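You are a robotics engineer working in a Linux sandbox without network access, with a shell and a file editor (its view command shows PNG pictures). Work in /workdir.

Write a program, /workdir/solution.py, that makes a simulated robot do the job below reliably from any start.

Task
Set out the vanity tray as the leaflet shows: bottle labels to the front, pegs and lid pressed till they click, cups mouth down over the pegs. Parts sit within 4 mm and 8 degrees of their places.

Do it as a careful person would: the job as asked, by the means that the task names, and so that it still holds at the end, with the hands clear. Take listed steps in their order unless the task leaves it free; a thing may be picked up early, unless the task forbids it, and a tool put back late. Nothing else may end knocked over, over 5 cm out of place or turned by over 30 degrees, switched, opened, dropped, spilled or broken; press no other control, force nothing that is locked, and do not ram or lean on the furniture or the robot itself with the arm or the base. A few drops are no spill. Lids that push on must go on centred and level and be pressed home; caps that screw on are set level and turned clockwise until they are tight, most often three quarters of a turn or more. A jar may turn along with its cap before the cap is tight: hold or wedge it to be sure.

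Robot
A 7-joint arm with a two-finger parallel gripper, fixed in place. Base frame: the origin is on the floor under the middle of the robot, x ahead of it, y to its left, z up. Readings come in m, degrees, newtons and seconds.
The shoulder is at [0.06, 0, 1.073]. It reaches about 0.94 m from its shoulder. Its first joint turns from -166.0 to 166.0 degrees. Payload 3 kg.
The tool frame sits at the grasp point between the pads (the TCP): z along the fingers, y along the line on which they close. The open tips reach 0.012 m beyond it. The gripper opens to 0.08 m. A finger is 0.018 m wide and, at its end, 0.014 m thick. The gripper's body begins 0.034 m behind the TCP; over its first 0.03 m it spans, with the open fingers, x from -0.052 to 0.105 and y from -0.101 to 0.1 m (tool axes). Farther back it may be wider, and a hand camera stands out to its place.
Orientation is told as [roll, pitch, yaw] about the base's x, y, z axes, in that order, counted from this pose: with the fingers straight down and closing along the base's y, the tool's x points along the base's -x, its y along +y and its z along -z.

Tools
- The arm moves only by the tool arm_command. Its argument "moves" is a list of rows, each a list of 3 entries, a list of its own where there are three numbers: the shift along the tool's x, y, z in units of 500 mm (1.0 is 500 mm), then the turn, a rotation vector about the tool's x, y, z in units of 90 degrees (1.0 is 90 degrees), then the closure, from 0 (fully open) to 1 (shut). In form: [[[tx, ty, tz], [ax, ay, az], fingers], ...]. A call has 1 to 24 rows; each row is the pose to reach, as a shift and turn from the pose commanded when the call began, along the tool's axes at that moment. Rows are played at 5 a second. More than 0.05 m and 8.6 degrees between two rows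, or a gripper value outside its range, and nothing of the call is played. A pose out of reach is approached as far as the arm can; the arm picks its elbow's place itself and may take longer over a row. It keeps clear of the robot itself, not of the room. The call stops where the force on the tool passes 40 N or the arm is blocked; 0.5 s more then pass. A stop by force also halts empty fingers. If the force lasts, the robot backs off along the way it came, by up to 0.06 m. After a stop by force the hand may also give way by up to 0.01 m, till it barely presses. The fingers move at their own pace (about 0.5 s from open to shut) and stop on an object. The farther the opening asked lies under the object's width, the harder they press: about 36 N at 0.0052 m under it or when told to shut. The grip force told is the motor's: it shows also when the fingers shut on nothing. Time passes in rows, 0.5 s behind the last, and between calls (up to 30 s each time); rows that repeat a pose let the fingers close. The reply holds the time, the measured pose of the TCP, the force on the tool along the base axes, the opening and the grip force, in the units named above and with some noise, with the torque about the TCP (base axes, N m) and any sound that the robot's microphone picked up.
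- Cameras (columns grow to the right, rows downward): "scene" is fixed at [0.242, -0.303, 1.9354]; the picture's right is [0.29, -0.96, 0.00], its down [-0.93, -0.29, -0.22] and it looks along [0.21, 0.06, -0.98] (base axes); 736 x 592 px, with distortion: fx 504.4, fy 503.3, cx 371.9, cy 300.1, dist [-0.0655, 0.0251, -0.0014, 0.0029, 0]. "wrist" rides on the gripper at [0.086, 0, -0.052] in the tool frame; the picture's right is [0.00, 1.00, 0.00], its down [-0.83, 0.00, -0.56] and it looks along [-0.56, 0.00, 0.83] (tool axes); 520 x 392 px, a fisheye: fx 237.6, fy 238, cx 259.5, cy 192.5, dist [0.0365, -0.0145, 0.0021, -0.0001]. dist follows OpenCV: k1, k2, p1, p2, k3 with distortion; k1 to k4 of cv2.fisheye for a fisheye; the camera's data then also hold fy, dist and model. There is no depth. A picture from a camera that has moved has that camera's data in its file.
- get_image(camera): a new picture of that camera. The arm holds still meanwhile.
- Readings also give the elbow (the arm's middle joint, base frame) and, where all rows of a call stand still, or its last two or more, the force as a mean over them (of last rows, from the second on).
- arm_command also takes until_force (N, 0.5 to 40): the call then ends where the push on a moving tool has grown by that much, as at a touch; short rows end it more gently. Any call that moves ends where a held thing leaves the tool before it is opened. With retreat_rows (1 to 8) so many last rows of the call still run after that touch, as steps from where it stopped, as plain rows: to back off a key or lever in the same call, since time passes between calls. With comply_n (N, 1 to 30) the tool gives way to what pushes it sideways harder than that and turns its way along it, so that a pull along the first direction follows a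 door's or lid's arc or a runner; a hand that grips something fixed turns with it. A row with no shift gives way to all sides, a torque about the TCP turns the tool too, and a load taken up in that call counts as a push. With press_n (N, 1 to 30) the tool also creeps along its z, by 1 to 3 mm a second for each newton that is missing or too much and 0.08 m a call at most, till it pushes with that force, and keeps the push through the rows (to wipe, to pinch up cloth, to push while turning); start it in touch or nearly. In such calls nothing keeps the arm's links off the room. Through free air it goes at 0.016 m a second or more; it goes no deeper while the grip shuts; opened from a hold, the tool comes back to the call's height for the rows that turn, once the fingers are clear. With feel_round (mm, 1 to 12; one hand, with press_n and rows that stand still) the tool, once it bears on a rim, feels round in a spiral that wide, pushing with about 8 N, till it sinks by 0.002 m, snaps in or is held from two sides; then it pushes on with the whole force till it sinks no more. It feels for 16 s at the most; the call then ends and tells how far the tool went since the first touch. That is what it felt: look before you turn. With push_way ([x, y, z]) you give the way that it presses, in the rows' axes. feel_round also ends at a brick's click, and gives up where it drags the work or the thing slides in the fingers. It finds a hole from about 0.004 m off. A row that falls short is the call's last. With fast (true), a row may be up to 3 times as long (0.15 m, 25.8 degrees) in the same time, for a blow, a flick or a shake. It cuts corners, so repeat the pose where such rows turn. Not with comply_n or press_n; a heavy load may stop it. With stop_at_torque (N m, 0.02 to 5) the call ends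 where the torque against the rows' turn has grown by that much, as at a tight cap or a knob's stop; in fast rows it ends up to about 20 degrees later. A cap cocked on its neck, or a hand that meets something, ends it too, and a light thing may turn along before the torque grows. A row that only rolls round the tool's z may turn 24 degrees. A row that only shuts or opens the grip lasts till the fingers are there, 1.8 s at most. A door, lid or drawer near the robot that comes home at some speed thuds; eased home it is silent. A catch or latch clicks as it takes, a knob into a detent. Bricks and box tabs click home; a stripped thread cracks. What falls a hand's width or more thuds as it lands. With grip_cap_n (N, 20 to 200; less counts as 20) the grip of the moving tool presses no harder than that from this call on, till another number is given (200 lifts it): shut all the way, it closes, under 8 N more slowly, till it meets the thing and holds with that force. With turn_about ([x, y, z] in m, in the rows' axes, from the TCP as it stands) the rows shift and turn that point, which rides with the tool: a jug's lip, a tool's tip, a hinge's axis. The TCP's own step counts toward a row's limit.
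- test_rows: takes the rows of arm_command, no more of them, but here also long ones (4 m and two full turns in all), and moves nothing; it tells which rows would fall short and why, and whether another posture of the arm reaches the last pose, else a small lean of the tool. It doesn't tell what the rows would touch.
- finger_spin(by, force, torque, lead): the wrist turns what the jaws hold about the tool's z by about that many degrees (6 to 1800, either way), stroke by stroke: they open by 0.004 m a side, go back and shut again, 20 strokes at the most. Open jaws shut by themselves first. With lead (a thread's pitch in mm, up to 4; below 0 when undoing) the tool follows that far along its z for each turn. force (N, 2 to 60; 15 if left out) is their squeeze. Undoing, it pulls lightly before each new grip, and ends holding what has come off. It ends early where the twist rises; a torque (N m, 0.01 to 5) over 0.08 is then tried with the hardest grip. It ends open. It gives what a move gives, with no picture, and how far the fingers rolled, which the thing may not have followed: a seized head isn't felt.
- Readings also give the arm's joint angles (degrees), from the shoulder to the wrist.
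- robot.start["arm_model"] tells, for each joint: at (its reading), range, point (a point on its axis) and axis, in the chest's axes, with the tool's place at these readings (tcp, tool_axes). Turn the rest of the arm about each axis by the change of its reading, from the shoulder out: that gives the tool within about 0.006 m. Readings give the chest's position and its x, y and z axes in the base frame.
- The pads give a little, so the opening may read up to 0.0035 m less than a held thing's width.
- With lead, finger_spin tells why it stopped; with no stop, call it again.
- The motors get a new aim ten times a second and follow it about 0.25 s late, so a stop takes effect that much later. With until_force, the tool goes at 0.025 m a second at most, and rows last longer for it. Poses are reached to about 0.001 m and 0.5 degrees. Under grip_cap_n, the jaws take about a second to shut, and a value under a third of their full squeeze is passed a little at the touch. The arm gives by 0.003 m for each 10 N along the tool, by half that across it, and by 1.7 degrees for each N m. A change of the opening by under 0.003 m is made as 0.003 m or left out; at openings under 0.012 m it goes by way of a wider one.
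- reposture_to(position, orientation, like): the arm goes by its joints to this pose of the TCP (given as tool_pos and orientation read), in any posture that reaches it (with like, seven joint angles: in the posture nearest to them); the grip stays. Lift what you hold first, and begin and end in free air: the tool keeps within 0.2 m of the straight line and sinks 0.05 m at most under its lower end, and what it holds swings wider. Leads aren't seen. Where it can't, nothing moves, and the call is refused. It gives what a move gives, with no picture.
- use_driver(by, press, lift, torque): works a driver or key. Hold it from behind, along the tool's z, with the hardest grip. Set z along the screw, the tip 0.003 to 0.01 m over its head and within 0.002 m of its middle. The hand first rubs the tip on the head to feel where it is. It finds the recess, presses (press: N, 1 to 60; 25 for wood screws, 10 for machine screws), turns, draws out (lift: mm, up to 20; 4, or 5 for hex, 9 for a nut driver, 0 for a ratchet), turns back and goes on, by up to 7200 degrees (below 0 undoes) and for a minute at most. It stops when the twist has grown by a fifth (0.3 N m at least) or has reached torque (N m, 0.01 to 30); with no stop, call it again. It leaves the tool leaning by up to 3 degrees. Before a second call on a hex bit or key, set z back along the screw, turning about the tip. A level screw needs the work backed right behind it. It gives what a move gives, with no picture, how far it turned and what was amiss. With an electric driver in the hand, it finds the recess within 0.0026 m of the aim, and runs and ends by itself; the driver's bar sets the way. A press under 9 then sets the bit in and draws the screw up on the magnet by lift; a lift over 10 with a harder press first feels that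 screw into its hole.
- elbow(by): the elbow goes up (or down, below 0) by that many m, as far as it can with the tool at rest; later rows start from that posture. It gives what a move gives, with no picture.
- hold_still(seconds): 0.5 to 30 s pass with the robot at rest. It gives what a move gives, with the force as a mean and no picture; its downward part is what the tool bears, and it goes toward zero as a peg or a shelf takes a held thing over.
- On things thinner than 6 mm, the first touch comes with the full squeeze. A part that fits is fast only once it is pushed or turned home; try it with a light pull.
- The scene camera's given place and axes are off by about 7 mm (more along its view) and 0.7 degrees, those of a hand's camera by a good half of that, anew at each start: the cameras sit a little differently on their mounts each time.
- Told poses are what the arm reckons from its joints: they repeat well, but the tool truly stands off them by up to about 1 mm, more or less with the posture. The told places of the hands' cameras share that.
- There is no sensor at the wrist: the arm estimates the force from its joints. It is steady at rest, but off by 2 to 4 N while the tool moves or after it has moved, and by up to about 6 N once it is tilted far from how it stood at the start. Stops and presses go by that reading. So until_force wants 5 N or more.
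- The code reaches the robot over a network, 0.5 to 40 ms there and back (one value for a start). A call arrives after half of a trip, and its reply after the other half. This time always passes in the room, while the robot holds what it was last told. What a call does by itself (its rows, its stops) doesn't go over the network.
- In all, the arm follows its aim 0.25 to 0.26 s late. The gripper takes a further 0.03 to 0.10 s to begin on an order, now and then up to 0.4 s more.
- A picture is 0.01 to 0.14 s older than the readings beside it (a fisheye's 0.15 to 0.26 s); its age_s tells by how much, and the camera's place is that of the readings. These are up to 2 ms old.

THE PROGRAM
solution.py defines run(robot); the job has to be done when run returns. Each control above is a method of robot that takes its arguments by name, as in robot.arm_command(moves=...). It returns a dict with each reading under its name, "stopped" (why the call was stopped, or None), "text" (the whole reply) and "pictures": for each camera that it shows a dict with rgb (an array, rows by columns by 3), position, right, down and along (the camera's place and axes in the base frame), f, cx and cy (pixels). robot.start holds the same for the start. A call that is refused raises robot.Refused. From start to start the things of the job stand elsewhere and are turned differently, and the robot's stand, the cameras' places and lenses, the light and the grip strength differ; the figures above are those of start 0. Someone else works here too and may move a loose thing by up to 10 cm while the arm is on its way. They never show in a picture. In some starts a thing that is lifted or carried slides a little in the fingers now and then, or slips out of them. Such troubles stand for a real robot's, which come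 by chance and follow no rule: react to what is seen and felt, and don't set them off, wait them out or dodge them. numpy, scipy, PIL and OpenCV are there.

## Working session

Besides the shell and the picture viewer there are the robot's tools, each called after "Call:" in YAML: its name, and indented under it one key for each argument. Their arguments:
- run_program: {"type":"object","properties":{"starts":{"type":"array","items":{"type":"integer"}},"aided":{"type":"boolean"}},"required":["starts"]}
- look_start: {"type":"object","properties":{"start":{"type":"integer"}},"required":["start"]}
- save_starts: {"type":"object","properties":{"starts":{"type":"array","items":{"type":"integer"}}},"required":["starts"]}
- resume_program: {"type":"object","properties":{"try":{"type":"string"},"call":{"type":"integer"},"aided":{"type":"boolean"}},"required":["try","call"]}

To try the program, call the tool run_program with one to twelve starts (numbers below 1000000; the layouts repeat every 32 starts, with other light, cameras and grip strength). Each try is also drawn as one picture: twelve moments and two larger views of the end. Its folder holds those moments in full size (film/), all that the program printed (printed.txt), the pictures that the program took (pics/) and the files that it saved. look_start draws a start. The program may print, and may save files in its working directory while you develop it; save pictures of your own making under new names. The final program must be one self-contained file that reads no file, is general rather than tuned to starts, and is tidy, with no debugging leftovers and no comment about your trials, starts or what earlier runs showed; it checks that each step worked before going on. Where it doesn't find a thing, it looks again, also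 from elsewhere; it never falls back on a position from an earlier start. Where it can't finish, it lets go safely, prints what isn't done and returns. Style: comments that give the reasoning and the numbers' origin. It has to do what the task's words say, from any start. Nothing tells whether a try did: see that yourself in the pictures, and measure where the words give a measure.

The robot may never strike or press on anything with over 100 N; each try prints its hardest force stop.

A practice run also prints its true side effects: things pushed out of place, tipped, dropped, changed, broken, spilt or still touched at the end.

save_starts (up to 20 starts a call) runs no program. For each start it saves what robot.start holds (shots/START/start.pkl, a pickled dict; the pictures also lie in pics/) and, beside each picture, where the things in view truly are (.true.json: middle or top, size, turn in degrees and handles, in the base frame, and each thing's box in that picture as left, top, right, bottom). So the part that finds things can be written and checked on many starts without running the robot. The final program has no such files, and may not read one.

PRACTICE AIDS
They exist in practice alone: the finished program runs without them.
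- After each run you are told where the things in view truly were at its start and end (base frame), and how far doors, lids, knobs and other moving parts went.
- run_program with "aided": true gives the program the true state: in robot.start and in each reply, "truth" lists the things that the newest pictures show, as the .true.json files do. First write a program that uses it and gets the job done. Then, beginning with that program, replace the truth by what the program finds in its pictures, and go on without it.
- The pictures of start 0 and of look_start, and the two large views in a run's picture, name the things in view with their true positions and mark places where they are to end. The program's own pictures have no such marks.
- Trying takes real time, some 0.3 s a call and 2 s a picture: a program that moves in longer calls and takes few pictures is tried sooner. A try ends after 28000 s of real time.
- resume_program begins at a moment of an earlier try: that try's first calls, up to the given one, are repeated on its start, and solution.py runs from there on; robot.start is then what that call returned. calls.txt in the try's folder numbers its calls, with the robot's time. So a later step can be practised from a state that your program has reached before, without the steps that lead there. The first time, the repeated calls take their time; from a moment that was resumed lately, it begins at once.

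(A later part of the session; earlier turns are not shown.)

```bash
cd /workdir; cat src/d_find.py
```

```text
# ----------------------------------------------------------------------------------------------
# Finding things
# ----------------------------------------------------------------------------------------------

GONE, FOUND, SURE = 0.12, 0.2, 0.28


def note(*words):
    print(*words)


def likeness(tints, colour):
    """From 0 to 1. Shade and gloss change brightness a lot, and strong colours more than pale ones."""
    spread = 0.075 + 0.1 * np.hypot(*colour[:2])
    return np.exp(-0.5 * (((tints - np.float32(colour)) / np.float32([spread, spread, 0.55])) ** 2).sum(-1))


def colour_match(thing, T, views, others=()):
    """How well the pictures show the thing's colour, were it at T."""
    core = thing.kind.colour_points(T)
    match = [likeness(view.tint(view.sample(view.project(core[view.clear(core, others)])[0])), thing.colour)
             for view in views] if len(core) else [[1.0]]
    match = np.concatenate(match)
    return match.mean() if len(match) else 0.0


class Search:
    """Seeks things on a patch of the counter.

    The pictures are laid on level planes. On the plane at the height of a thing's top, that top
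    shows in its true form and in the same place in all of them, while everything else blurs."""

    def __init__(self, views, frame, size, cell, others=()):
        self.views, self.frame, self.cell, self.others = views, frame, cell, list(others)
        x, y = (np.arange(-side / 2, side / 2, cell) for side in size)
        self.grid = np.stack(np.meshgrid(x, y, 0.0), -1)[:, :, 0].astype(np.float32)
        self.planes = {}

    def plane(self, height):
        """At this height (mm): the edges, as doubled directions, and the tints."""
        if height not in self.planes:
            points = transform(self.frame, self.grid + height * MM * UP)
            total = np.full(points.shape[:2], 0.3, np.float32)
            edges, tints = np.zeros(total.shape, np.complex64), np.zeros(points.shape, np.float32)
            for view in self.views:
                sparse = points[1::3, 1::3]
                clear = view.clear(sparse.reshape(-1, 3), self.others).reshape(sparse.shape[:2])
                if not clear.any():
                    continue
                distance = np.linalg.norm(sparse - view.eye, axis=2)
                # A picture counts by the pixels that it spends on the place.
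                weight = clear * (view.eye[2] - sparse[..., 2]).clip(0) / distance ** 3
                weight = cv2.resize(weight.astype(np.float32), points.shape[1::-1])
                blur = 0.35 * self.cell * view.focal[0] / max(distance[clear].min(), 0.1)
                image = cv2.GaussianBlur(view.rgb, (0, 0), max(blur, 0.6))
                laid = view.sample(view.project(points)[0], image)
                slope = (cv2.Sobel(laid, -1, 1, 0) + 1j * cv2.Sobel(laid, -1, 0, 1)) / 8
                doubled = (slope ** 2).mean(2)
                edges += weight * doubled / (np.abs(doubled) + 5.0)     # 5: the grain's level
                tints += weight[..., None] * view.tint(laid)
                total += weight
            self.planes[height] = edges / total, tints / total[..., None]
        return self.planes[height]

    def scan(self, thing, rest, turn):
        """Slides and turns the resting thing over the patch: the (score, pose) of each peak."""
        kind, eye = thing.kind, transform(inverse(rest), 0.4 * UP)
        points, tangents, _ = kind.shape.edges(eye)
        tangents = tangents @ rest[:3, :3].T
        crown = np.flatnonzero(~kind.shape.hides(eye, points, -0.4 * MM) & (np.abs(tangents[:, 2]) < 0.7))
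        crown = crown[::len(crown) // 90 + 1]
        points, tangents, core = transform(rest, points[crown]), tangents[crown], kind.colour_points(rest)
        size = np.linalg.norm(points[:, :2], axis=1).max()
        turn = turn or (np.pi if lying(rest) else kind.period * DEG / 2)
        yaws = np.arange(-turn, turn, 1.5 * self.cell / size) if turn else [0.0]
        pad = int(size / self.cell) + 3
        rows, columns = self.grid.shape[:2]

        def padded(image):
            return np.pad(cv2.GaussianBlur(image.astype(np.float32), (0, 0), 0.7), pad)

        def windows(images, samples):
            corners = (np.rint(samples[:, :2] / self.cell).astype(int) + pad).tolist()
            return [image[row:row + rows, column:column + columns] for image, (column, row) in zip(images, corners)]

        def at_levels(samples, make):
            levels = [3 * round(z / MM / 3) for z in samples[:, 2]]
            images = {z: padded(make(*self.plane(z))) for z in set(levels)}
            return [images[z] for z in levels]

        real, imaginary = (at_levels(points, lambda edges, _: part(edges)) for part in (np.real, np.imag))
        colours = at_levels(core, lambda _, tints: likeness(tints, thing.colour) ** 0.5)
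        best, best_yaw = np.full((rows, columns), -1.0, np.float32), np.zeros((rows, columns))
        for yaw in yaws:
            axes = rotation(yaw * UP).T
            x, y, _ = (tangents @ axes).T
            score = np.zeros((rows, columns), np.float32)
            for images, factors in ((real, y * y - x * x), (imaginary, -2 * x * y)):
                for window, factor in zip(windows(images, points @ axes), factors / len(points)):
                    cv2.scaleAdd(window, factor, score, score)
            if len(core):
                score *= sum(windows(colours, core @ axes)) / len(core)
            best_yaw[score > best] = yaw
            best = np.maximum(best, score)
        peaks = np.argwhere((best == cv2.dilate(best, np.ones((7, 7), np.uint8))) & (best > 0.01))
        peaks = sorted(map(tuple, peaks), key=lambda at: -best[at])[:20]
        return [(best[at], self.frame @ upright(*self.grid[at], best_yaw[at]) @ rest) for at in peaks]

    def candidates(self, thing, count, rests=(np.eye(4),), turn=None):
        """The likeliest poses of the thing, resting in one of these ways and turned by up to turn."""
        peaks = [peak for rest in rests for peak in self.scan(thing, rest, turn)]
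        return [T for _, T in sorted(peaks, key=lambda peak: -peak[0])[:count]]


def ways_to_rest(kind):
    """The poses in which a thing may be found over a point of the counter, in groups by likelihood."""
    yield [kind.resting()] * (kind is not SIGN)
    if kind.holds:
        on_tray = (TRAY_FLOOR, TRAY_TOP)
        yield [kind.resting(*lie) for lie in kind.lies]
        yield [kind.resting(*lie, level) for lie in kind.lies + ((0, 0),) * (kind is not SIGN) for level in on_tray]
        # With one end up on something, in steps that the search can tell apart.
        length = kind.shape.corners()[:, 2].max() / MM
        slopes = np.degrees(np.arcsin(np.arange(12, min(0.7 * length, 110), 12) / length))
        yield [kind.resting(tip + side * slope, spin, level) for tip, spin in kind.lies
               for slope in slopes for side in (-1, 1) for level in (0, TRAY_TOP - 4)]


def leanings(kind, T):
    """Poses of a thing that leans, with its top where it is when it stands at T."""
    top = pose(kind.shape.corners()[:, 2].max() * UP)
    return [T @ top @ pose(axes=rotation(lean * DEG * way)) @ inverse(top)
            for lean in (6, 12, 19, 27) for way in circle(1, 0, sides=8)]


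def top_first(kind, T, views, others):
    """A lying box's pose, turned end for end if need be: its name is printed near its top."""
    width, thickness, length = np.ptp(kind.shape.corners(), axis=0)
    marks = np.zeros(2)
    for view, side in product(views, (-1, 1)):
        across, along = np.meshgrid(np.linspace(-0.35, 0.35, 15) * width, np.linspace(0.76, 0.85, 9) * length)
        ends = transform(T, [np.stack([across, 0 * across + side * thickness / 2, z], -1)
                             for z in (along, length - along)])
        sight = view.eye - ends.mean((0, 1, 2))
        if view.clear(ends[:, ::4, ::7].reshape(-1, 3), others).all():
            weight = max(side * T[:3, 1] @ unit(sight) - 0.2, 0) / (sight @ sight)
            marks += weight * view.tint(view.sample(view.project(ends)[0]))[..., 2].std(2).mean(1)
    note("   marks", marks)
    T = T if marks[0] >= marks[1] else T @ pose(length * UP, rotation((0, np.pi, 0)))
    return T @ upright(0, 0, 0, np.pi * (T[2, 1] > 0))     # both faces are printed; call the upper one its front


ROUND_ABOUT = np.arange(0, 360, 2) * DEG       # a bottle's wall, counted from its -y ...
LABEL_LEVELS = np.arange(21.0, 57.0, 0.5)       # ... and the heights (mm) of its label


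def label_band(half_width):
    """For each turn of the label: where round the wall a centred mark of this half width is."""
    apart = np.abs(wrap(ROUND_ABOUT[:, None] - ROUND_ABOUT)) / DEG
    return np.clip((half_width - apart) / 6 + 0.5, 0, 1)


def unrolled(T, view, others):
    """The wall of a bottle at T, laid flat: its tints, its print, and how squarely each column shows."""
    normals = np.stack([np.sin(ROUND_ABOUT), -np.cos(ROUND_ABOUT), 0 * ROUND_ABOUT], 1)
    wall = transform(T, (13.9 * normals[:, None] + LABEL_LEVELS[:, None] * UP) * MM)
    facing = (unit(view.eye - wall.mean(1)) * (normals @ T[:3, :3].T)).sum(1)
    clear = view.clear(wall[:, 4::8].reshape(-1, 3), others).reshape(len(wall), -1).all(1)
    tints = view.tint(view.sample(view.project(wall)[0]))
    # Print is darker than the blank paper over and under it, whatever the shading.
    ink = cv2.morphologyEx(cv2.GaussianBlur(tints[..., 2], (0, 0), 1.5), cv2.MORPH_BLACKHAT, np.ones((1, 19)))
    return tints, ink, facing * clear


def label_misfit(bottle, view, others):
    """For each turn of the label: how badly that would explain a picture from afar.

    The label is pale paper that reaches 62 degrees to either side; on the white bottle only its
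    lines of print show."""
    tints, ink, facing = unrolled(bottle.pose, view, others)
    # A column counts by the square of the pixels that a degree of it takes up.
    weight = (facing > 0.25) * (0.1 * facing / np.linalg.norm(view.eye - bottle.pose[:3, 3] - 0.04 * UP)) ** 2

    def compare(seen, half_width):
        return (label_band(half_width) - seen.clip(0, 1)) ** 2 @ weight

    if bottle.colour != WHITE:
        own = np.array(bottle.colour[:2])
        return 3 * compare(1.6 - 2 * np.median(tints[..., :2], 1) @ own / (own @ own), 62)
    lines = [(grey_closing(ink[:, np.abs(LABEL_LEVELS - level) < 2.6].max(1), 5, mode="wrap"), half_width)
             for level, half_width in bottle.lines]
    return sum(compare((line - 0.02) / 0.06, half_width - 2) for line, half_width in lines)


def label_turn(bottle, sightings, others):
    """The label's turn from close by, in (view, bottle's pose) pairs; None if its print does not show."""
    expected = sum(label_band(half_width)[..., None] * np.exp(-0.5 * ((LABEL_LEVELS - level) / 1.5) ** 2)
                   for level, half_width in bottle.lines)[..., 5:-7].reshape(len(ROUND_ABOUT), -1)
    match = 0
    for view, T in sightings:
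        _, ink, facing = unrolled(T, view, others)
        ink = ink[:, 5:-7]      # without the paper's edges
        weight = np.repeat(np.clip(facing / max(facing.max(), 0.3) - 0.4, 0, 0.25), ink.shape[1]) + 1e-9
        weight /= weight.sum()
        seen, wanted = ink.ravel() - ink.ravel() @ weight, expected - (expected @ weight)[:, None]
        match += wanted @ (weight * seen) / np.sqrt((wanted ** 2 @ weight + 1e-3) * (seen ** 2 @ weight + 1e-6))
    # A label that faces the camera correlates by 0.6 to 0.9, a bare wall by under 0.3.
    return wrap(ROUND_ABOUT[match.argmax()]) if match.max() > 0.5 * len(sightings) else None


def caught(kind, place):
    """The poses in which a part can come to rest at its place without being properly in."""
    if kind is SIGN and place.host:     # it tips till it lies against the side of its slot
        return [place.pose @ stepped([0, np.sign(lean) * 0.85 * MM, 0, lean * DEG, 0, 0]) for lean in (-10, 10)]
    half = kind.shape.corners()[:, :2].max(0)
    if half.min() < 15 * MM or not 0 < place.depth < 12 * MM:
        return []           # a slim part would fall either in or over
    poses = []
    for way in np.array([(1, 0, 0), (-1, 0, 0), (0, 1, 0), (0, -1, 0)]):    # the side that is up on the rim
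        reach = half @ np.abs(way[:2])
        tipped = pose(-reach * way, rotation(np.cross(way, UP) * np.arcsin(place.depth / (2 * reach))))
        poses.append(place.pose @ tipped @ pose((reach + 2.5 * MM) * way))
    return poses


def least(misfit):
    """The index of the best turn. Where several fit alike, as on a side not yet seen, the middle one."""
    return (gaussian_filter1d(misfit, 1, mode="wrap") + 0.02 * gaussian_filter1d(misfit, 20, mode="wrap")).argmin()


def face_label(bottle, views, others=()):
    """Adds these pictures to what is known of the label, and turns the bottle's pose to match."""
    misfit = bottle.label + sum(label_misfit(bottle, view, others) for view in views)
    bottle.label = np.roll(misfit, -least(misfit))
    bottle.pose = bottle.pose @ upright(0, 0, 0, ROUND_ABOUT[least(misfit)])


class World:
    """What is known of where things are."""

    def __init__(self):
        self.things = make_things()
        self.tray = self.things["tray"]
        self.counter = COUNTER
        self.extent = None      # the part of the counter on which things were found
        self.carried = None

    def standing(self, *but):
        return [thing for thing in self.things.values()
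                if thing.pose is not None and thing is not self.carried and thing not in but]

    def obstacles(self, *but):
        return [(thing.kind.shape, thing.pose) for thing in self.standing(*but)]

    def terrain(self, *but):
        return Terrain(self.obstacles(*but), self.counter)

    def put(self, thing, T):
        """Sets a thing's pose, and with it those of all that stands in it."""
        for other in self.things.values():
            if other.host is thing and other.pose is not None and thing.pose is not None:
                self.put(other, T @ inverse(thing.pose) @ other.pose)
        thing.pose = T

    def seats(self, thing):
        host, *place = thing.seat
        return [Place(upright(*np.array(place) * MM, turn * DEG), self.things[host], thing.depth * MM)
                for turn in thing.turns]

    def in_seat(self, thing):
        """Whether the thing is where it belongs, by somewhat less than the task allows."""
        middle = thing.kind.shape.corners().mean(0)
        return (thing.clicked or not thing.clicks) and any(np.linalg.norm(transform(thing.pose, middle) - transform(seat.pose, middle)) < 3.8 * MM
                   and (lean_of(thing.pose) if len(thing.turns) > 2 else gap(thing.pose, seat.pose)[1]) < 7 * DEG
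                   for seat in self.seats(thing))

    def refine(self, thing, T, views, doubt=3 * MM, free=False):
        """Fits a resting thing that is within about doubt of T: its pose and a rating from 0 to 1.
        If free, its height and lean are as doubtful as its place."""
        kind, others = thing.kind, self.obstacles(thing)
        corners = transform(T, kind.shape.corners())
        middle = (corners.min(0) + corners.max(0)) / 2
        views = sorted((view for view in views if view.project(corners)[1].any()),
                       key=lambda view: np.linalg.norm(view.eye - middle))[:7]
        if not views:
            return T, 0.0
        reach = np.clip(1.5 * doubt * views[0].focal[0] / np.linalg.norm(views[0].eye - middle), 3, 14)
        size = np.linalg.norm(corners[:, :2] - middle[:2], axis=1).max()
        turn = doubt / size if kind.period or lean_of(T) > 10 * DEG else 0
        if kind is SIGN and lean_of(T) < 20 * DEG:
            turn = 0.2 * DEG    # its slot tells its turn better than its own edges do
        # The slim things that come in holders have play there, and may lean.
        lean = 1.5 * DEG if thing.home or lean_of(T) > 2 * DEG else 0
        height, lean = (doubt, 5 * DEG) if free else (0.5 * MM, lean)
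        T, fit = fit_pose(kind.shape, T, views, [doubt, doubt, height, lean, lean, turn],
                          np.rint(np.geomspace(reach, 2, 4 + 3 * free)), others)
        return T, fit.support * colour_match(thing, T, views, others) * min(fit.count / 30, 1)

    def realign(self, host, views):
        """Measures anew, from close by, what a part is about to be set into."""
        start, doubt = host.pose, 1.5 * MM
        if host.seated:     # what it holds may hide it, but it has little play in its pocket
            self.realign(host.host, views)
            start, doubt = min((seat.pose for seat in self.seats(host)), key=lambda T: gap(T, host.pose)[1]), 0.7 * MM
        T, rating = self.refine(host, start, views, doubt)
        note(f"  host {rating:.2f}", host.name, 1000 * (T[:3, 3] - start[:3, 3]))
        self.put(host, T)

    def vacant(self, thing, T):
        """Whether no other thing is known to be where this one would be."""
        inner = transform(T, thing.kind.shape.corners().mean(0)[None])
        kin = [other for other in self.things.values() if thing in (other, other.host)]
        return not any(shape.hides(transform(inverse(at), inner + MM), transform(inverse(at), inner), 0)[0]
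                       for shape, at in self.obstacles(*kin))

    def best(self, thing, guesses, views, doubt=3 * MM, free=False):
        rated = [self.refine(thing, T, views, doubt, free) for T in guesses]
        return max(rated, key=lambda pair: pair[1], default=(None, 0.0))

    def missing(self, things, view):
        """Those of these things whose places the picture shows well, but not them."""
        gone = []
        for thing in things:
            others = self.obstacles(thing)
            core = thing.kind.colour_points(thing.pose)
            if (len(core) and np.linalg.norm(core.mean(0) - view.eye) < 0.33 and view.clear(core, others).mean() > 0.7
                    and len(view.visible_edges(thing.kind.shape, thing.pose, others)[0]) >= 30):
                rating = self.refine(thing, thing.pose, [view])[1]
                if rating < 0.25: note(f"   review {thing.name} {rating:.2f} at {np.linalg.norm(core.mean(0) - view.eye):.2f}", _n())
                if rating < GONE:
                    gone.append(thing)
        return gone

    def home(self, thing):
        holder, x, z = thing.home
        return Place(pose((x * MM, 0, z * MM)), self.things[holder], 0.03)

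    def search_for(self, thing, search, doubt, groups=4):
        """The best pose on the patch, and its rating. The odder the pose, the more it has to show."""
        best, guesses, tops = (None, 0.0), [], []
        for oddness, rests in zip(0.04 * np.arange(groups), ways_to_rest(thing.kind)):
            new = [T for T in search.candidates(thing, 12, rests) if self.vacant(thing, T)][:8]
            T, rating = self.best(thing, new, search.views, doubt)
            note(f"   search {thing.name} {oddness:.2f} {len(rests)} {rating:.2f}")
            best, guesses = max(best, (T, rating - oddness), key=lambda pair: pair[1]), guesses + new[:3]
            if best[1] > 2 * SURE and not lying(best[0]):
                return best
            if T is not None and not lying(T):
                tops.append(T)
        if groups > 3 and thing.kind.holds:     # it may be propped on a rim, or lean on another part
            guesses += [T for T in tops for T in leanings(thing.kind, T)] + [best[0]] * (best[0] is not None)
            T, rating = self.best(thing, guesses, search.views, doubt, free=True)
            note(f"   search free {rating:.2f}")
            best = max(best, (T, rating - 0.1), key=lambda pair: pair[1])
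        return best

    def read_marks(self, thing, views):
        """Settles what its form leaves open: how a bottle's label faces, or which end of a box is up."""
        if lying(thing.pose):
            if thing.kind.lies and not thing.kind.shape.cones:
                thing.pose = top_first(thing.kind, thing.pose, views, self.obstacles(thing))
        elif thing.kind is BOTTLE and not thing.seated:
            face_label(thing, views, self.obstacles(thing))

    def relocate(self, thing, views):
        """Seeks a thing within 13 cm of where it was; tells whether it was found."""
        kind, last, host = thing.kind, thing.pose, thing.host
        size = np.linalg.norm(kind.shape.corners()[:, :2], axis=1).max()
        doubt = max(3 * MM, size / 40)
        T, rating = self.refine(thing, last, views, doubt)
        note(f"   relocate {thing.name} there {rating:.2f}")
        if rating < (FOUND if host else 2 * SURE) or lying(last):
            patch = (0.28 + max(2 * size, kind.shape.corners()[:, 2].max()),) * 2
            search = Search(views, upright(*kind.middle(last)[:2], self.counter), patch,
                            np.clip(size / 25, 2.5 * MM, 5 * MM), self.obstacles(thing))
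            options = [(T, rating, host), (*self.search_for(thing, search, doubt), None)]
            # It may have fallen back into its holder, or into its seat.
            for place in ([self.home(thing)] if thing.home else []) + (self.seats(thing)[:1] if thing.seat else []):
                if place.host.pose is not None and gap(place.pose, last)[0] < 0.1:
                    options.append((*self.best(thing, [place.pose] + caught(kind, place), views, 1.5 * MM), place.host))
            T, rating, host = max(options, key=lambda option: option[1])
            note(f"   relocate {thing.name} {rating:.2f}", (T[:3, 3] - thing.pose[:3, 3]) * 1000, round(lean_of(T) / DEG))
            if rating < SURE:
                return False
        if not (lying(T) or lying(last)):
            # Of the turns that look alike, the nearest: what stands in the thing has not changed sides.
            turn = yaw_of(T) - yaw_of(last)
            T = T @ upright(0, 0, 0, (wrap(turn, kind.period * DEG) if kind.period else 0) - turn)
        if gap(T, last)[0] > 4 * MM:
            thing.seated, thing.clicked, thing.label = False, False, 0
        thing.host = host if host is not thing.host or gap(T, last)[0] < 4 * MM else None
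        self.put(thing, T)
        self.read_marks(thing, views)
        return True

    def take_stock(self, views, fallen=False):
        """Finds all things that have no pose yet; if fallen, they may be lying, or on the tray."""
        def settle(thing, T, rating):
            if rating < 0.3: note("found", thing.name, round(rating, 2))
            if rating > (SURE if T is not None and lying(T) else FOUND):
                thing.pose = T
                self.read_marks(thing, views)

        leaflet = self.things["leaflet"]
        if leaflet.pose is None:    # it stands behind the tray, facing the front
            search = Search(views, self.tray.pose @ pose((0.1, 0.25, 0)), (1.0, 0.4), 5 * MM, self.obstacles())
            settle(leaflet, *self.best(leaflet, search.candidates(leaflet, 3, turn=35 * DEG), views, 8 * MM))
        # White things show faintly on the white counter, so they are sought once the rest is masked.
        for white in (False, True):
            search = Search(views, self.tray.pose @ pose((0, 0.03, 0)), (1.36, 0.66), 2.5 * MM, self.obstacles())
            for thing in self.things.values():
                if thing.pose is None and thing is not leaflet and (thing.colour == WHITE) == white:
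                    home = thing.home and self.home(thing)
                    if home and home.host.pose is not None:
                        settle(thing, *self.refine(thing, home.pose, views, (0.2 if thing.kind is SIGN else 2) * MM))
                        thing.host = None if thing.pose is None else home.host
                    if thing.pose is None:
                        settle(thing, *self.search_for(thing, search, 3 * MM, groups=3 if fallen else 1))
```

```bash
cd /workdir; cat src/e_arm.py; sed -n 105,160p src/b_view.py
```

```text
# ----------------------------------------------------------------------------------------------
# The arm
# ----------------------------------------------------------------------------------------------

FINGERS_DOWN = np.diag([-1.0, 1.0, -1.0])   # the tool's axes at orientation [0, 0, 0]
FULL_OPENING = 0.08
# The open pads' black faces on the camera's side, as measured: the middle of their tips, and their span.
PAD_TIPS, PAD_SPAN = np.array([9, 0, 8.35]) * MM, 97.4 * MM
STRETCHED = 27 * DEG    # joint 4 where upper arm and forearm are in line
SWIVEL = 0.25           # the elbow's readiness to swing aside, which it must near a straight wrist


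class Trouble(Exception):
    """A step did not go as planned; whoever asked for it looks again and tries anew."""


def tool_axes(yaw, tilt=0.0, roll=0.0):
    """Fingers down, then tilted so that the hand leans to its camera's side, then turned by yaw."""
    return Rotation.from_euler("xyz", [roll, -tilt, yaw]).as_matrix() @ FINGERS_DOWN


def tool_angles(T):
    roll, pitch, yaw = Rotation.from_matrix(T[:3, :3] @ FINGERS_DOWN).as_euler("xyz")
    return np.array([yaw, -pitch, roll])


def finger_shape(opening):
    """Both fingers in the tool frame: pads with straight backs, on links that slant outwards."""
    shape, half = Shape(), opening / MM / 2
    for side in (-1, 1):
        def section(inner, outer, z, width=18.0):
            return rectangle(width, outer - inner, z, y=side * (half + (inner + outer) / 2))
        shape.solid(section(0, 14, 12), section(0, 15, -7))
        shape.solid(section(0, 15, -7), section(12, 26, -22, 21))
        shape.solid(section(12, 26, -22, 21), section(12, 26, -34, 21))
    return shape


def hand_shape(spare=0.0):
    """The hand without its fingers in the tool frame, larger by spare (mm) on all sides."""
    def section(x0, x1, width, z):
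        return rectangle(x1 - x0 + 2 * spare, width + 2 * spare, z + spare, x=(x0 + x1) / 2)
    shape = Shape()
    shape.solid(section(-21, 21, 204, -34), section(-32, 32, 204, -100))    # body
    shape.solid(section(-52, 0, 36, -45), section(-52, 0, 36, -100))        # box on its back
    shape.solid(section(66, 108, 36, -38), section(66, 108, 36, -90))       # camera
    shape.solid(section(20, 80, 24, -62), section(20, 80, 24, -100))        # its bracket
    shape.solid(section(-45, 45, 200, -100), section(-45, 45, 200, -150))   # flange, grip, cable
    return shape.solid(circle(46 + spare, -150, sides=12), circle(46 + spare, -290, sides=12))


# What of the hand its own camera sees: the underside of the body.
PALM = Shape().solid(rectangle(46, 204, -34), rectangle(50, 204, -60))


def place_by_pads(views):
    """The camera's place in the tool frame, from how the wide open pads look to it."""
    def end_of_black(start, way):
        line = (start + np.outer(np.arange(0, 12, 0.05), way)) * MM
        grey = np.median([view.sample(view.project(transform(view.tool, line))[0]).mean(1) for view in views], 0)
        return line[gaussian_filter1d(grey, 8, order=1).argmax()]

    left, right = (end_of_black((9, 43 * side, 0), (0, side, 0))[1] for side in (-1, 1))
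    tip = np.mean([end_of_black((9, 45 * side, 3), (0, 0, 1))[2] for side in (-1, 1)])
    eye = transform(inverse(views[0].tool), views[0].eye)
    return PAD_TIPS + (eye - (PAD_TIPS[0], (left + right) / 2, tip)) * PAD_SPAN / (right - left)


class Chain:
    """The arm's kinematics, for many poses at once, with the elbow up (joint 3 near zero)."""

    def __init__(self, start):
        model, chest = start["arm_model"], np.array(start["chest position"])
        self.at = np.radians(model["at"])
        self.low, self.high = np.radians(model["range"]).T
        self.points = np.array(model["point"]) + chest
        self.axes = unit(np.array(model["axis"], float))
        self.tool = pose(np.array(model["tcp"]) + chest, np.array(model["tool_axes"]).T)
        self.shoulder = self.points[1]

    def forward(self, joints):
        """Tool positions and axes, and a point on each joint's axis with its direction."""
        R, t = np.tile(np.eye(3), (len(joints), 1, 1)), np.zeros((len(joints), 3))
        points, axes = [], []
        for point, axis, angle in zip(self.points, self.axes, (joints - self.at).T):
            points.append(R @ point + t)
            axes.append(R @ axis)
            R = R @ Rotation.from_rotvec(np.outer(angle, axis)).as_matrix()
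            t = points[-1] - R @ point
        return R @ self.tool[:3, 3] + t, R @ self.tool[:3, :3], np.stack(points, 1), np.stack(axes, 1)

    def polar(self, positions):
        x, y = (positions[..., i] - self.shoulder[i] for i in (0, 1))
        return np.arctan2(y, x), np.hypot(x, y)

    def solve(self, tools, spare=True):
        """Joint angles for these tool poses, and which of them are reached, with room to spare."""
        bearing = self.polar(tools[:, :3, 3])[0]
        joints = np.tile(np.radians([0, 20, 0, 110, 0, 50, 0.0]), (len(tools), 1))
        joints[:, 0] = bearing
        joints[:, 6] = bearing - np.arctan2(-tools[:, 0, 1], tools[:, 1, 1])
        miss, busy = np.zeros(len(tools)), np.arange(len(tools))
        for _ in range(40):
            position, R, points, axes = self.forward(joints[busy])
            turn = Rotation.from_matrix(tools[busy, :3, :3] @ R.transpose(0, 2, 1)).as_rotvec()
            error = np.hstack([tools[busy, :3, 3] - position, 0.3 * turn])
            miss[busy] = np.linalg.norm(error, axis=1)
            J = np.concatenate([np.cross(axes, position[:, None] - points), 0.3 * axes], 2)
            J[:, 2] *= SWIVEL
            damped = J.transpose(0, 2, 1) @ J + (2e-5 + 0.01 * miss[busy, None, None]) * np.eye(6)
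            step = (J @ np.linalg.solve(damped, error[..., None]))[..., 0]
            step[:, 2] *= SWIVEL
            joints[busy] += step / np.maximum(1, np.abs(step).max(1) / 0.4)[:, None]
            joints[busy, 3] = joints[busy, 3].clip(STRETCHED + 3 * DEG, None)
            busy = busy[miss[busy] > 0.3 * MM]
            if not len(busy):
                break
        middle = (self.low + self.high) / 2
        joints = middle + wrap(joints - middle)
        room = np.minimum(joints - self.low, self.high - joints)
        return joints, (miss < 0.5 * MM) & (room.min(1) > spare * 4 * DEG) & (room[:, 6] > spare * 10 * DEG)

    def wrist_points(self, joints):
        """Points on the underside of the wrist housing and the forearm, taken as a row of balls."""
        _, _, points, axes = self.forward(joints)
        ball = np.vstack([circle(np.cos(a), -np.sin(a), sides=n)
                          for a, n in ((0, 12), (0.6, 10), (1.1, 6), (np.pi / 2, 1))])
        # How far back along the forearm, how far to its side, and the radius (m).
        balls = [(0, -0.01, 0.054), (0, 0.04, 0.056), (0, 0.085, 0.056), (0.06, 0.09, 0.045),
                 (0.13, 0.07, 0.045), (0.2, 0.02, 0.06), (0.27, 0, 0.062)]
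        return np.concatenate([(points[:, 5] - back * axes[:, 4] + side * axes[:, 5])[:, None]
                               + radius * ball for back, side, radius in balls], 1)


class Arm:
    """Moves the tool through poses given in the base frame, and takes the hand's pictures."""

    def __init__(self, robot):
        self.robot = robot
        self.chain = Chain(robot.start)
        self.state = robot.start
        self.opening = self.width       # what the fingers are asked for with the next rows
        self.aimed = self.tool          # the commanded pose, from which the next rows count
        self.clicked = False
        told = robot.start["pictures"]["wrist"]
        axes = Rotation.from_matrix(np.transpose([told["right"], told["down"], told["along"]]))
        self.mount = inverse(self.tool) @ pose(told["position"], axes.as_matrix())

    @property
    def tool(self):
        roll, pitch, yaw = np.radians(self.state["orientation"])
        return pose(self.state["tool_pos"], tool_axes(yaw, -pitch, roll))

    @property
    def joints(self):
        return np.radians(self.state["joint angles"])

    @property
    def width(self):
        return self.state["width"]

    @property
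    def alarmed(self):
        """Whether the last call ended because the fingers felt nothing between them any more."""
        return "left the tool" in (self.state["stopped"] or "")

    def look(self):
        # The camera's told pose and the tool's disagree by a millimetre or two. It is the tool
        # that has to get somewhere, so the camera's pose is reckoned from the tool's.
        picture = self.robot.get_image(camera="wrist")["pictures"]["wrist"]
        return View(picture, self.tool, self.mount, self.width)

    def raised(self, height):
        return shifted(self.aimed, height * UP)

    def command(self, poses, **options):
        """Plays one row for each pose; tells whether it got to the last one unstopped."""
        closure = float(np.clip(1 - self.opening / FULL_OPENING, 0, 1))
        steps = [inverse(self.aimed) @ T for T in poses]
        self.state = self.robot.arm_command(moves=[
            [(T[:3, 3] / 0.5).tolist(), (Rotation.from_matrix(T[:3, :3]).as_rotvec() / (90 * DEG)).tolist(), closure]
            for T in steps], **options)
        self.clicked |= any(sound in str(self.state.get("heard")) for sound in ("snap", "click"))
        stop, tool = self.state["stopped"] or "", self.tool
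        # No reading tells the commanded pose, and the joints stick, so that the measured one strays
        # from it by some tenths of a millimetre. It is reckoned from both: the longer the move,
        # the less the rows are to be trusted.
        reckoned, trust = poses[-1], 0.75 - np.linalg.norm(steps[-1][:3, 3]) / 0.2
        if "on the row's line" in stop:
            line = [between(A, B, share) for A, B in zip([self.aimed] + poses, poses) for share in np.linspace(0, 1, 9)]
            reckoned = min(line, key=lambda T: np.linalg.norm(T[:3, 3] - tool[:3, 3]))
        elif stop or gap(tool, reckoned)[0] > 2 * MM:
            trust = 0
        self.aimed = between(tool, reckoned, max(trust, 0))
        distance, angle = gap(tool, poses[-1])
        return not stop and distance < 8 * MM and angle < 3 * DEG

    def follow(self, poses, stride=0.045, **options):
        """Goes straight from pose to pose; tells whether it got to the last one unstopped."""
        path = []
        for A, B in zip([self.aimed] + poses, poses):
            distance, angle = gap(A, B)
            count = int(max(distance / stride, angle / (8.1 * DEG))) + 1
            path += [between(A, B, share) for share in np.arange(1, count + 1) / count]
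        path.append(path[-1])   # a still row, so that the next picture, which is old, shows no motion
        return all(self.command(path[first:first + 24], **options) for first in range(0, len(path), 24))

    def set_opening(self, opening, **options):
        self.opening = opening
        self.command([self.aimed] * 2, **options)

    def feel_round(self, force, spiral):
        """Feels round on a rim for the hole, and then presses straight down."""
        self.command([self.aimed] * 24, press_n=force, feel_round=spiral, push_way=(-self.aimed[2, :3]).tolist())

    def rest(self, seconds):
        self.state = self.robot.hold_still(seconds=seconds)

    def tidy_posture(self):
        """Goes back to the posture that the plans assume, since the wrist's housing swings with
        the elbow. With joint steps of 30 degrees, the tool strays by about 8 mm on the way."""
        for _ in range(3):
            joints, reached = self.chain.solve(self.tool[None])
            drift = joints[0] - self.joints
            swing = np.linalg.norm(self.chain.wrist_points(joints) - self.chain.wrist_points(self.joints[None]), axis=2)
            if not reached[0] or swing.max() < 0.02:
                return
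            like = self.joints + drift / max(np.abs(drift).max() / (30 * DEG), 1)
            try:
                self.state = self.robot.reposture_to(position=self.state["tool_pos"], like=np.degrees(like).tolist(),
                                                     orientation=self.state["orientation"])
            except self.robot.Refused:
                return      # the posture that it has reaches this pose as well
            self.aimed = self.tool
@dataclass
class Fit:
    step: np.ndarray      # the numbers that were sought
    spread: np.ndarray    # their standard deviations
    support: float        # the share of the visible edges that the pictures confirm
    count: int            # the number of visible edge samples


def fit_edges(shape, placing, sigma, reaches, others=()):
    """Finds the numbers that lay the shape's edges on those in the pictures.

    placing(numbers) gives a (view, camera pose, shape pose) for each picture; sigma tells how far
    each number may be from zero; reaches are the search widths in pixels, one for each round."""
    sigma = np.array(sigma, float)
    free = np.flatnonzero(sigma > 0)
    step = np.zeros(len(sigma))
    for reach in reaches:
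        matches, strengths = [], []
        for view, camera, T in placing(step):
            # Seen from a camera that has moved, the shape is as if it had moved the other way.
            points, pixels, normals, hollow = view.visible_edges(
                shape, view.camera @ inverse(camera) @ T, others)
            offset, strength = view.steps(pixels, normals, hollow, reach)
            matches.append((points, normals, (pixels * normals).sum(1) + offset))
            strengths.append(strength)
        strength = np.concatenate(strengths)

        def misses(numbers):
            return np.concatenate([
                (view.pixels(transform(inverse(camera) @ T, points))[0] * normals).sum(1) - found
                for (view, camera, T), (points, normals, found) in zip(placing(numbers), matches)])

        miss = misses(step)
        probes = np.diag(0.01 * sigma)[free]
        jacobian = np.stack([(misses(step + probe) - miss) / 0.01 for probe in probes], 1)
        change = np.zeros(len(free))
        for width in np.geomspace(0.6 * reach, max(0.2 * reach, 0.45), 6):
            weight = strength / (1 + ((miss + jacobian @ change) / width) ** 2) ** 2
            # Neighbouring samples err alike, so each counts as if it were 1 pixel uncertain.
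            normal = jacobian.T @ (jacobian * weight[:, None]) + np.eye(len(free))
            change = -np.linalg.solve(normal, jacobian.T @ (weight * miss) + step[free] / sigma[free])
        step[free] += change * sigma[free]
    spread = np.zeros(len(sigma))
    spread[free] = np.sqrt(np.diag(np.linalg.inv(normal))) * sigma[free]
    agree = strength * (np.abs(miss + jacobian @ change) < 0.8)
    return Fit(step, spread, agree.sum() / max(len(agree), 1), len(agree))


def fit_pose(shape, T, views, sigma, reaches, others=()):
    """Refines the pose of a shape at rest; sigma is for shifts and turns in the base's axes."""
    def placing(step):
        moved = nudged(T, step)
        return [(view, view.camera, moved) for view in views]

    fit = fit_edges(shape, placing, sigma, reaches, others)
    return nudged(T, fit.step), fit
```

```bash
cd /workdir; cat src/f_plan.py
```

```text
# ----------------------------------------------------------------------------------------------
# Keeping clear of things
# ----------------------------------------------------------------------------------------------

HAND_SKIN = hand_shape(spare=3).skin(9 * MM)
FINGER_SKIN = finger_shape(2 * MM).skin(4 * MM)


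def gripper_skin(opening):
    spread = np.sign(FINGER_SKIN) * [0, opening / 2 - MM, 0]
    return np.vstack([HAND_SKIN, FINGER_SKIN + spread])


class Terrain:
    """The height of whatever stands on the counter. The hand only ever goes up and down between
    things, so a pose is free, with the whole way down to it, if the hand stays over this surface."""

    CELL = 2 * MM
    ORIGIN = np.array([-0.4, -1.2])
    MARGINS = (2, 4, 8, 14, 24)     # mm to the side

    def __init__(self, things, floor):
        self.height = np.full((900, 1200), floor, np.float32)
        for shape, T in things:
            corners = transform(T, shape.corners())
            (i0, j0), (i1, j1) = self.cells(corners.min(0) - 2 * MM), self.cells(corners.max(0) + 4 * MM)
            i, j = np.mgrid[i0:i1, j0:j1]
            top = corners[:, 2].max() + 0.01
            sky = np.stack([i * self.CELL + self.ORIGIN[0], j * self.CELL + self.ORIGIN[1],
                            np.full(i.shape, top)], -1).reshape(-1, 3)
            drop = shape.entry(transform(inverse(T), sky), transform(inverse(T), sky - UP), 0.5 * MM)
            self.height[i0:i1, j0:j1] = np.maximum(self.height[i0:i1, j0:j1], top - drop.reshape(i.shape))
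        self.widened = {}

    def cells(self, points):
        index = np.rint((points[..., :2] - self.ORIGIN) / self.CELL).astype(int)
        return index[..., 0].clip(0, 899), index[..., 1].clip(0, 1199)

    def headroom(self, points, margin):
        """For each set of points: how far it is above everything within margin (mm) of it."""
        if margin not in self.widened:
            disc = cv2.getStructuringElement(cv2.MORPH_ELLIPSE, (margin + 1, margin + 1))
            self.widened[margin] = cv2.dilate(self.height, disc)
        return (points[..., 2] - self.widened[margin][self.cells(points)]).min(-1)

    def margin(self, points):
        """For each set of points: the widest of the margins (mm) that it keeps, or 0."""
        kept, free = np.zeros(len(points)), np.arange(len(points))
        for margin in self.MARGINS:
            free = free[self.headroom(points[free], margin) > 0.5 * MM]
            kept[free] = margin
        return kept


def carried(tools, points):
    """Points of the tool frame, for each of many tool poses."""
    return points @ tools[:, :3, :3].transpose(0, 2, 1) + tools[:, None, :3, 3]


def over(thing, tool, opening):
    """The tool raised till all of the hand is well over the thing's top."""
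    top = transform(thing.pose, thing.kind.shape.corners())[:, 2].max()
    lowest = transform(tool, gripper_skin(opening))[:, 2].min()
    return shifted(tool, max(top + 0.018 - lowest, 0.02) * UP)


def plan_route(chain, terrain, start, joints, goal, skin, lowest=0.0):
    """Tool poses from start to goal that keep the skin points over everything, or None.

    The tool swings round the shoulder, so that the first joint does most of the work. Where that
    is out of reach, it is first drawn in to where the arm is most nimble, and turned there. Where it
    can't rise over its neighbours at either end, it slips out between them."""
    end_joints, reached = chain.solve(goal[None])
    if not reached[0]:
        return None
    a, b = (np.array([*chain.polar(T[:3, 3]), T[2, 3], *tool_angles(T)]) for T in (start, goal))
    # Of the two ways round, take the one that the last joint's range allows.
    turn = (b[0] - a[0]) - (end_joints[0, 6] - joints[6])
    b[3] = a[3] + turn + wrap(b[3] - a[3] - turn)
    for slip, radius in product((False, True), (None, 0.62, 0.5, 0.7)):
        stations = [a, b]
        if radius:
            stations[1:1] = [np.array([s[0], radius, *s[2:]]) for s in (a, b)]
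        course = [a]
        for p, q in zip(stations, stations[1:]):
            length = np.hypot((q[0] - p[0]) * max(p[1], q[1]), q[1] - p[1])
            rows = int(max(length / 0.043, np.linalg.norm(q[3:] - p[3:]) / (7.8 * DEG))) + 1
            course += list(np.linspace(p, q, 3 * rows + 1)[1:])     # three checks to a row
        tools = np.array([pose([chain.shoulder[0] + r * np.cos(bearing),
                                chain.shoulder[1] + r * np.sin(bearing), z], tool_axes(*angles))
                          for bearing, r, z, *angles in course])
        points = carried(tools, skin)
        short = 0.025 - terrain.headroom(points, 24)
        if slip:
            away = np.minimum(*(np.linalg.norm((points - end)[..., :2], axis=2).max(1) for end in points[[0, -1]]))
            for margin in (14, 8, 4, 2):
                short[away < 6 * margin * MM] = 0.018 - terrain.headroom(points[away < 6 * margin * MM], margin)
        for _ in range(3):
            need = np.maximum(tools[:, 2, 3] + short, max(min(a[2], b[2]), lowest))
            need[[0, -1]] = np.maximum(need[[0, -1]], [a[2], b[2]])
            need = cv2.dilate(need[None], np.ones((1, 7)))[0]
            # Up once and down once, and no higher than it takes.
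            tools[:, 2, 3] = np.minimum(np.maximum.accumulate(need),
                                        np.maximum.accumulate(need[::-1])[::-1])
            way, reached = chain.solve(tools, spare=np.arange(len(tools)) > 2)
            short = np.maximum((0.01 if slip else 0.025) - terrain.headroom(chain.wrist_points(way), 14 if slip else 24), 0)
            if short.max() < MM:
                break
        reached[:3] |= tools[0, 2, 3] < a[2] + 5 * MM       # where it is, it can be
        if reached.all() and short.max() < MM and np.abs(np.diff(way[3:, 6])).max(initial=0) < 1:
            # The arm lags behind its rows; it waits a row at either corner, so as not to cut it.
            return [tools[0], *tools[::3], tools[-1], goal]
    return None


# ----------------------------------------------------------------------------------------------
# Choosing grips
# ----------------------------------------------------------------------------------------------

@dataclass(eq=False)
class Grip:
    tool: np.ndarray    # in the part's frame
    hold: Hold
    cost: float

    @property
    def opening(self):
        return (self.hold.width + 2 * self.hold.spare) * MM


@cache
def grips_of(kind):
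    grips = []
    for hold in kind.holds:
        for tilt in np.radians(hold.tilts):
            # The tips end 12 mm beyond the TCP and are 18 mm wide.
            z = hold.tips + 12 * np.cos(tilt) + 9 * abs(np.sin(tilt))
            for off in {0, -hold.slack, hold.slack}:
                grips += [Grip(upright(hold.x * MM, 0, z * MM, yaw * DEG) @ pose((off * MM, 0, 0), tool_axes(0, tilt)),
                               hold, hold.cost + abs(tilt / (18 * DEG)) ** 1.5 + 2 * bool(off))
                          for yaw in hold.yaws]
    return grips


def grips_lying(kind, T, terrain):
    """Grips across a part that lies at T. One with the hand tilted far towards the part's top can
    stand it up, which tilts the hand as far the other way."""
    closing = unit(np.cross(UP, T[:3, 2])) if kind.shape.cones else min(T[:3, :2].T, key=lambda axis: abs(axis[2]))
    up = unit(UP - closing[2] * closing)
    axes = np.stack([np.cross(closing, up), closing, up], 1)
    itself, grips = Terrain([(kind.shape, T)], 0), []
    for waist in kind.waists:
        middle = transform(T, waist * MM * UP)
        outside = transform(inverse(T), (middle + 0.1 * closing)[None])
        width = 200 * (1 - kind.shape.entry(outside, waist * MM * UP[None], 0)[0])
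        # What stands well is first stood on the counter, and then seated with a proper grip.
        hold = Hold(width, 0, spare=8 if kind is DISPENSER else 6, final=kind.wobble > 0)
        for yaw, tilt in product((0, np.pi), np.radians(range(-64, 65, 4))):
            grip = Grip(pose(middle, axes @ tool_axes(yaw, tilt)), hold, 0)
            # The hand stays off everything, but the tips' lowest corner must get under the part's middle.
            skin = transform(grip.tool, gripper_skin(grip.opening))
            rise = max(1.2 * MM - min(terrain.headroom(skin, 4), itself.headroom(skin, 2)), 0)
            bite = (12 * np.cos(tilt) + 9 * abs(np.sin(tilt))) * MM - rise
            if bite > (-1.5 if kind is SIGN else 3) * MM:
                grips.append(Grip(inverse(T) @ shifted(grip.tool, rise * UP), hold, (rise / (6 * MM)) ** 2 + abs(tilt)))
    return grips


def grips_at(kind, T, terrain):
    return grips_lying(kind, T, terrain) if lying(T) else grips_of(kind)


@dataclass
class Move:
    """One carry: into the part's seat, or else aside."""
    cost: float
    thing: Thing = None
    grip: Grip = None
    place: Place = None


NO_MOVE = Move(np.inf)


class Planner:
    """Weighs the ways in which one part can be taken and set down. A cost of 1 is about as bad as
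    a hand tilted by 18 degrees or passing within 8 mm of something."""

    CROWDING = {24: 0, 14: 0.3, 8: 1, 4: 2.5, 2: 6, 0: np.inf}  # the cost of each margin (mm)

    def __init__(self, arm, world, thing, ignore=()):
        self.arm, self.chain, self.world, self.thing = arm, arm.chain, world, thing
        self.terrain = world.terrain(thing, *ignore)
        self.grips = [grip for grip in grips_at(thing.kind, thing.pose, self.terrain)
                      if not any(np.allclose(grip.tool, failed.tool, atol=2 * MM) for failed in thing.failed)]
        self.seats = [seat.pose for seat in world.seats(thing)]

    def costs(self, grips, poses):
        """How awkward each grip is with the part at each pose; inf where it can't be done."""
        costs = np.full((len(grips), len(poses)), np.inf)
        tools = (np.array(poses) @ np.reshape([grip.tool for grip in grips], (-1, 1, 4, 4))).reshape(-1, 4, 4)
        openings = np.repeat([grip.opening for grip in grips], len(poses))
        for opening in set(openings):
            # Round parts bring the hand to the same pose in many ways.
            index = np.flatnonzero(openings == opening)
            _, first, same = np.unique(tools[index].round(4) + 0.0, axis=0,
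                                       return_index=True, return_inverse=True)
            batches = np.array_split(tools[index[first]], len(first) // 200 + 1)
            costs.flat[index] = np.concatenate([self.tool_costs(b, opening) for b in batches])[same.ravel()]
        return costs

    def tool_costs(self, tools, opening):
        margins = self.terrain.margin(carried(tools, gripper_skin(opening)))
        tilts = np.degrees(np.arccos(-tools[:, 2, 2].clip(-1, 1)))      # of the hand as it is, lying parts too
        costs = np.array([self.CROWDING[margin] for margin in margins]) + np.where(tilts < 76, (tilts / 55) ** 6, np.inf)
        free = np.flatnonzero(np.isfinite(costs))
        if len(free):
            joints, reached = self.chain.solve(tools[free])
            reached &= self.chain.solve(pose(0.05 * UP) @ tools[free])[1]       # to lift it
            wrist = self.chain.wrist_points(joints)
            costs[free[~reached | (self.terrain.headroom(wrist, 8) < 4 * MM)]] = np.inf
            # Corrections need room in the joints: mind a nearly stretched or tightly folded elbow.
            elbow = joints[:, 3] / DEG
            costs[free] += (np.maximum(0, 52 - elbow) / 9) ** 2 + np.maximum(0, elbow - 150) / 4
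        return costs

    def own_costs(self, grips, T):
        """Each grip's own cost; inf if with the part at T the hand would meet the part itself."""
        itself = Terrain([(self.thing.kind.shape, T)], 0)
        return np.array([grip.cost if itself.headroom(transform(T @ grip.tool, gripper_skin(grip.opening)), 2) > 0
                         else np.inf for grip in grips])

    def leaving(self, grips, goals):
        """How awkward each grip is with the part at each of these goals, which differ only in place and turn."""
        return self.costs(grips, goals) + np.where(np.isfinite(self.own_costs(grips, goals[0])), 0, np.inf)[:, None]

    def seating_with(self, grips):
        costs = np.full((len(grips), len(self.seats)), np.inf)
        final = np.flatnonzero([grip.hold.final for grip in grips])
        costs[final] = self.leaving([grips[i] for i in final], self.seats)
        return costs

    @cached_property
    def taking(self):
        return self.costs(self.grips, [self.thing.pose])[:, 0] + self.own_costs(self.grips, self.thing.pose)

    @cached_property
    def seating(self):
        return self.seating_with(self.grips)

    def load(self, grip):
        """The skin of the hand with the part in it."""
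        part = transform(inverse(grip.tool), self.thing.kind.shape.skin(7 * MM))
        return np.vstack([gripper_skin(grip.opening), part])

    def cheapest(self, costs, grips, goals):
        """Of a table of costs by grip and goal, the least one for which there are ways, too."""
        arm, chain, costs, terrain = self.arm, self.chain, costs.copy(), self.world.terrain()
        for _ in range(20):
            if not np.isfinite(costs).any():
                break
            i, j = np.unravel_index(costs.argmin(), costs.shape)
            grip = grips[i]
            start, goal = self.thing.pose @ grip.tool, goals[j] @ grip.tool
            if not plan_route(chain, terrain, arm.tool, arm.joints, over(self.thing, start, grip.opening),
                              gripper_skin(grip.opening)):
                costs[i] = np.inf
            elif not plan_route(chain, self.terrain, start, chain.solve(start[None])[0][0], goal, self.load(grip)):
                costs[i, j] = np.inf
            else:
                return costs[i, j], grip, j
        return np.inf, None, 0

    def direct(self):
        cost, grip, j = self.cheapest(self.taking[:, None] + self.seating, self.grips, self.seats)
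        return Move(cost, self.thing, grip, self.world.seats(self.thing)[j])

    def spots(self, places, rest):
        return [upright(*place, self.world.counter, yaw) @ rest for place in places for yaw in np.arange(12) * 30 * DEG]

    def aside(self, places, rest=np.eye(4)):
        """To one of these places, resting so, and turned so that the next carry is easy."""
        kind = self.thing.kind
        if not len(places):
            return NO_MOVE
        spots = self.spots(places, rest)
        again = grips_at(kind, spots[0], Terrain([], self.world.counter))
        onward = self.seating_with(again).min(1)
        if lying(rest):
            stood = self.leaving(again, self.spots(places, np.eye(4))).min(1)
            onward = np.minimum(onward, stood + kind.wobble + 4)
        onward += self.own_costs(again, spots[0])
        second = onward.argsort()[:16]
        # If the seat is hemmed in for now, any turn will do for a part that is to stand.
        later = (self.costs([again[i] for i in second], spots) + onward[second, None]).min(
            0, initial=np.inf if lying(rest) else 20)
        # Standing a part up leaves so few of the grips that all must be tried.
        first = np.flatnonzero(np.isfinite(self.taking)) if lying(self.thing.pose) else self.taking.argsort()[:8]
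        grips = [self.grips[i] for i in first]
        cost, grip, j = self.cheapest(self.taking[first, None] + self.leaving(grips, spots) + later, grips, spots)
        return Move(cost + (0 if lying(rest) else kind.wobble), self.thing, grip, Place(spots[j]))

    def free_places(self, shun=(), rest=np.eye(4)):
        """Roomy places within easy reach, where the counter is sure to be: amid the things as found."""
        size = np.linalg.norm(transform(rest, self.thing.kind.shape.corners())[:, :2], axis=1).max()
        places = np.mgrid[-0.2:1:0.015, -1:1:0.015].reshape(2, -1).T
        places = places[self.world.extent.find_simplex(places) >= 0]
        low, tall = (cv2.distanceTransform((self.terrain.height < self.world.counter + height).astype(np.uint8),
                                           cv2.DIST_L2, 3)[self.terrain.cells(places)] * Terrain.CELL
                     for height in (2 * MM, 40 * MM))
        merit = np.minimum(tall, 0.12) - 0.5 * np.maximum(np.abs(self.chain.polar(places)[1] - 0.57) - 0.1, 0)
        for point in shun:
            merit -= np.maximum(0.22 - np.linalg.norm(places - point[:2], axis=1), 0)
        merit[low < size + 12 * MM] = -np.inf
        chosen = []
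        while len(chosen) < 4 and np.isfinite(merit.max()):
            chosen.append(places[merit.argmax()])
            merit[np.linalg.norm(places - chosen[-1], axis=1) < 0.09] = -np.inf
        return chosen

    def rescue(self):
        """For a part that has fallen over: straight to its seat, or stood up, or else laid where there is room."""
        kind, T = self.thing.kind, self.thing.pose
        move = min(self.direct(), self.aside(self.free_places()), key=lambda move: move.cost)
        if np.isinf(move.cost) and kind.lies:
            # Of the ways in which it can lie, the one that has the same side up.
            rest = max((kind.resting(tip, spin + turn) for tip, spin in kind.lies
                        for turn in (range(0, 360, 2) if kind.shape.cones else (0, 180))),
                       key=lambda rest: rest[2, :3] @ T[2, :3])
            move = self.aside(self.free_places(rest=rest), rest)
        return move

    def ease(self):
        return self.taking.min(initial=np.inf) + (0 if lying(self.thing.pose) else self.seating.min())


def next_move(arm, world, thing):
    """The next carry on the way to having this part seated: straight there if that is easy enough,
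    else to a place where it can be taken anew, or else of another part that is in the way."""
    planner = Planner(arm, world, thing)
    move = planner.rescue() if lying(thing.pose) else planner.direct()
    if move.cost < (np.inf if lying(thing.pose) else 8):
        return move
    if np.isfinite(planner.ease()) and not lying(thing.pose):
        aside = planner.aside(planner.free_places())
        move = aside if aside.cost + 4 < move.cost else move
    if move.cost < 14:
        return move
    ends = [thing.pose[:3, 3], planner.seats[0][:3, 3]]
    loose = [other for other in world.things.values() if other is not thing and other.seat
             and other.pose is not None and not other.seated and np.isfinite(other.kind.wobble)]
    # Imagine all loose parts gone, then put back those that do no harm, the farthest first.
    loose.sort(key=lambda other: -np.linalg.norm(other.pose[:3, 3] - ends, axis=1).min())
    limit = Planner(arm, world, thing, loose).ease() + 3
    for other in list(loose) if planner.ease() > limit else []:
        rest = [each for each in loose if each is not other]
        if Planner(arm, world, thing, rest).ease() <= limit:
            loose = rest
    for other in reversed(loose) if planner.ease() > limit else []:
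        clearing = Planner(arm, world, other)
        cleared = clearing.aside(clearing.free_places(shun=ends))
        if np.isfinite(cleared.cost):
            return cleared
    return move
```

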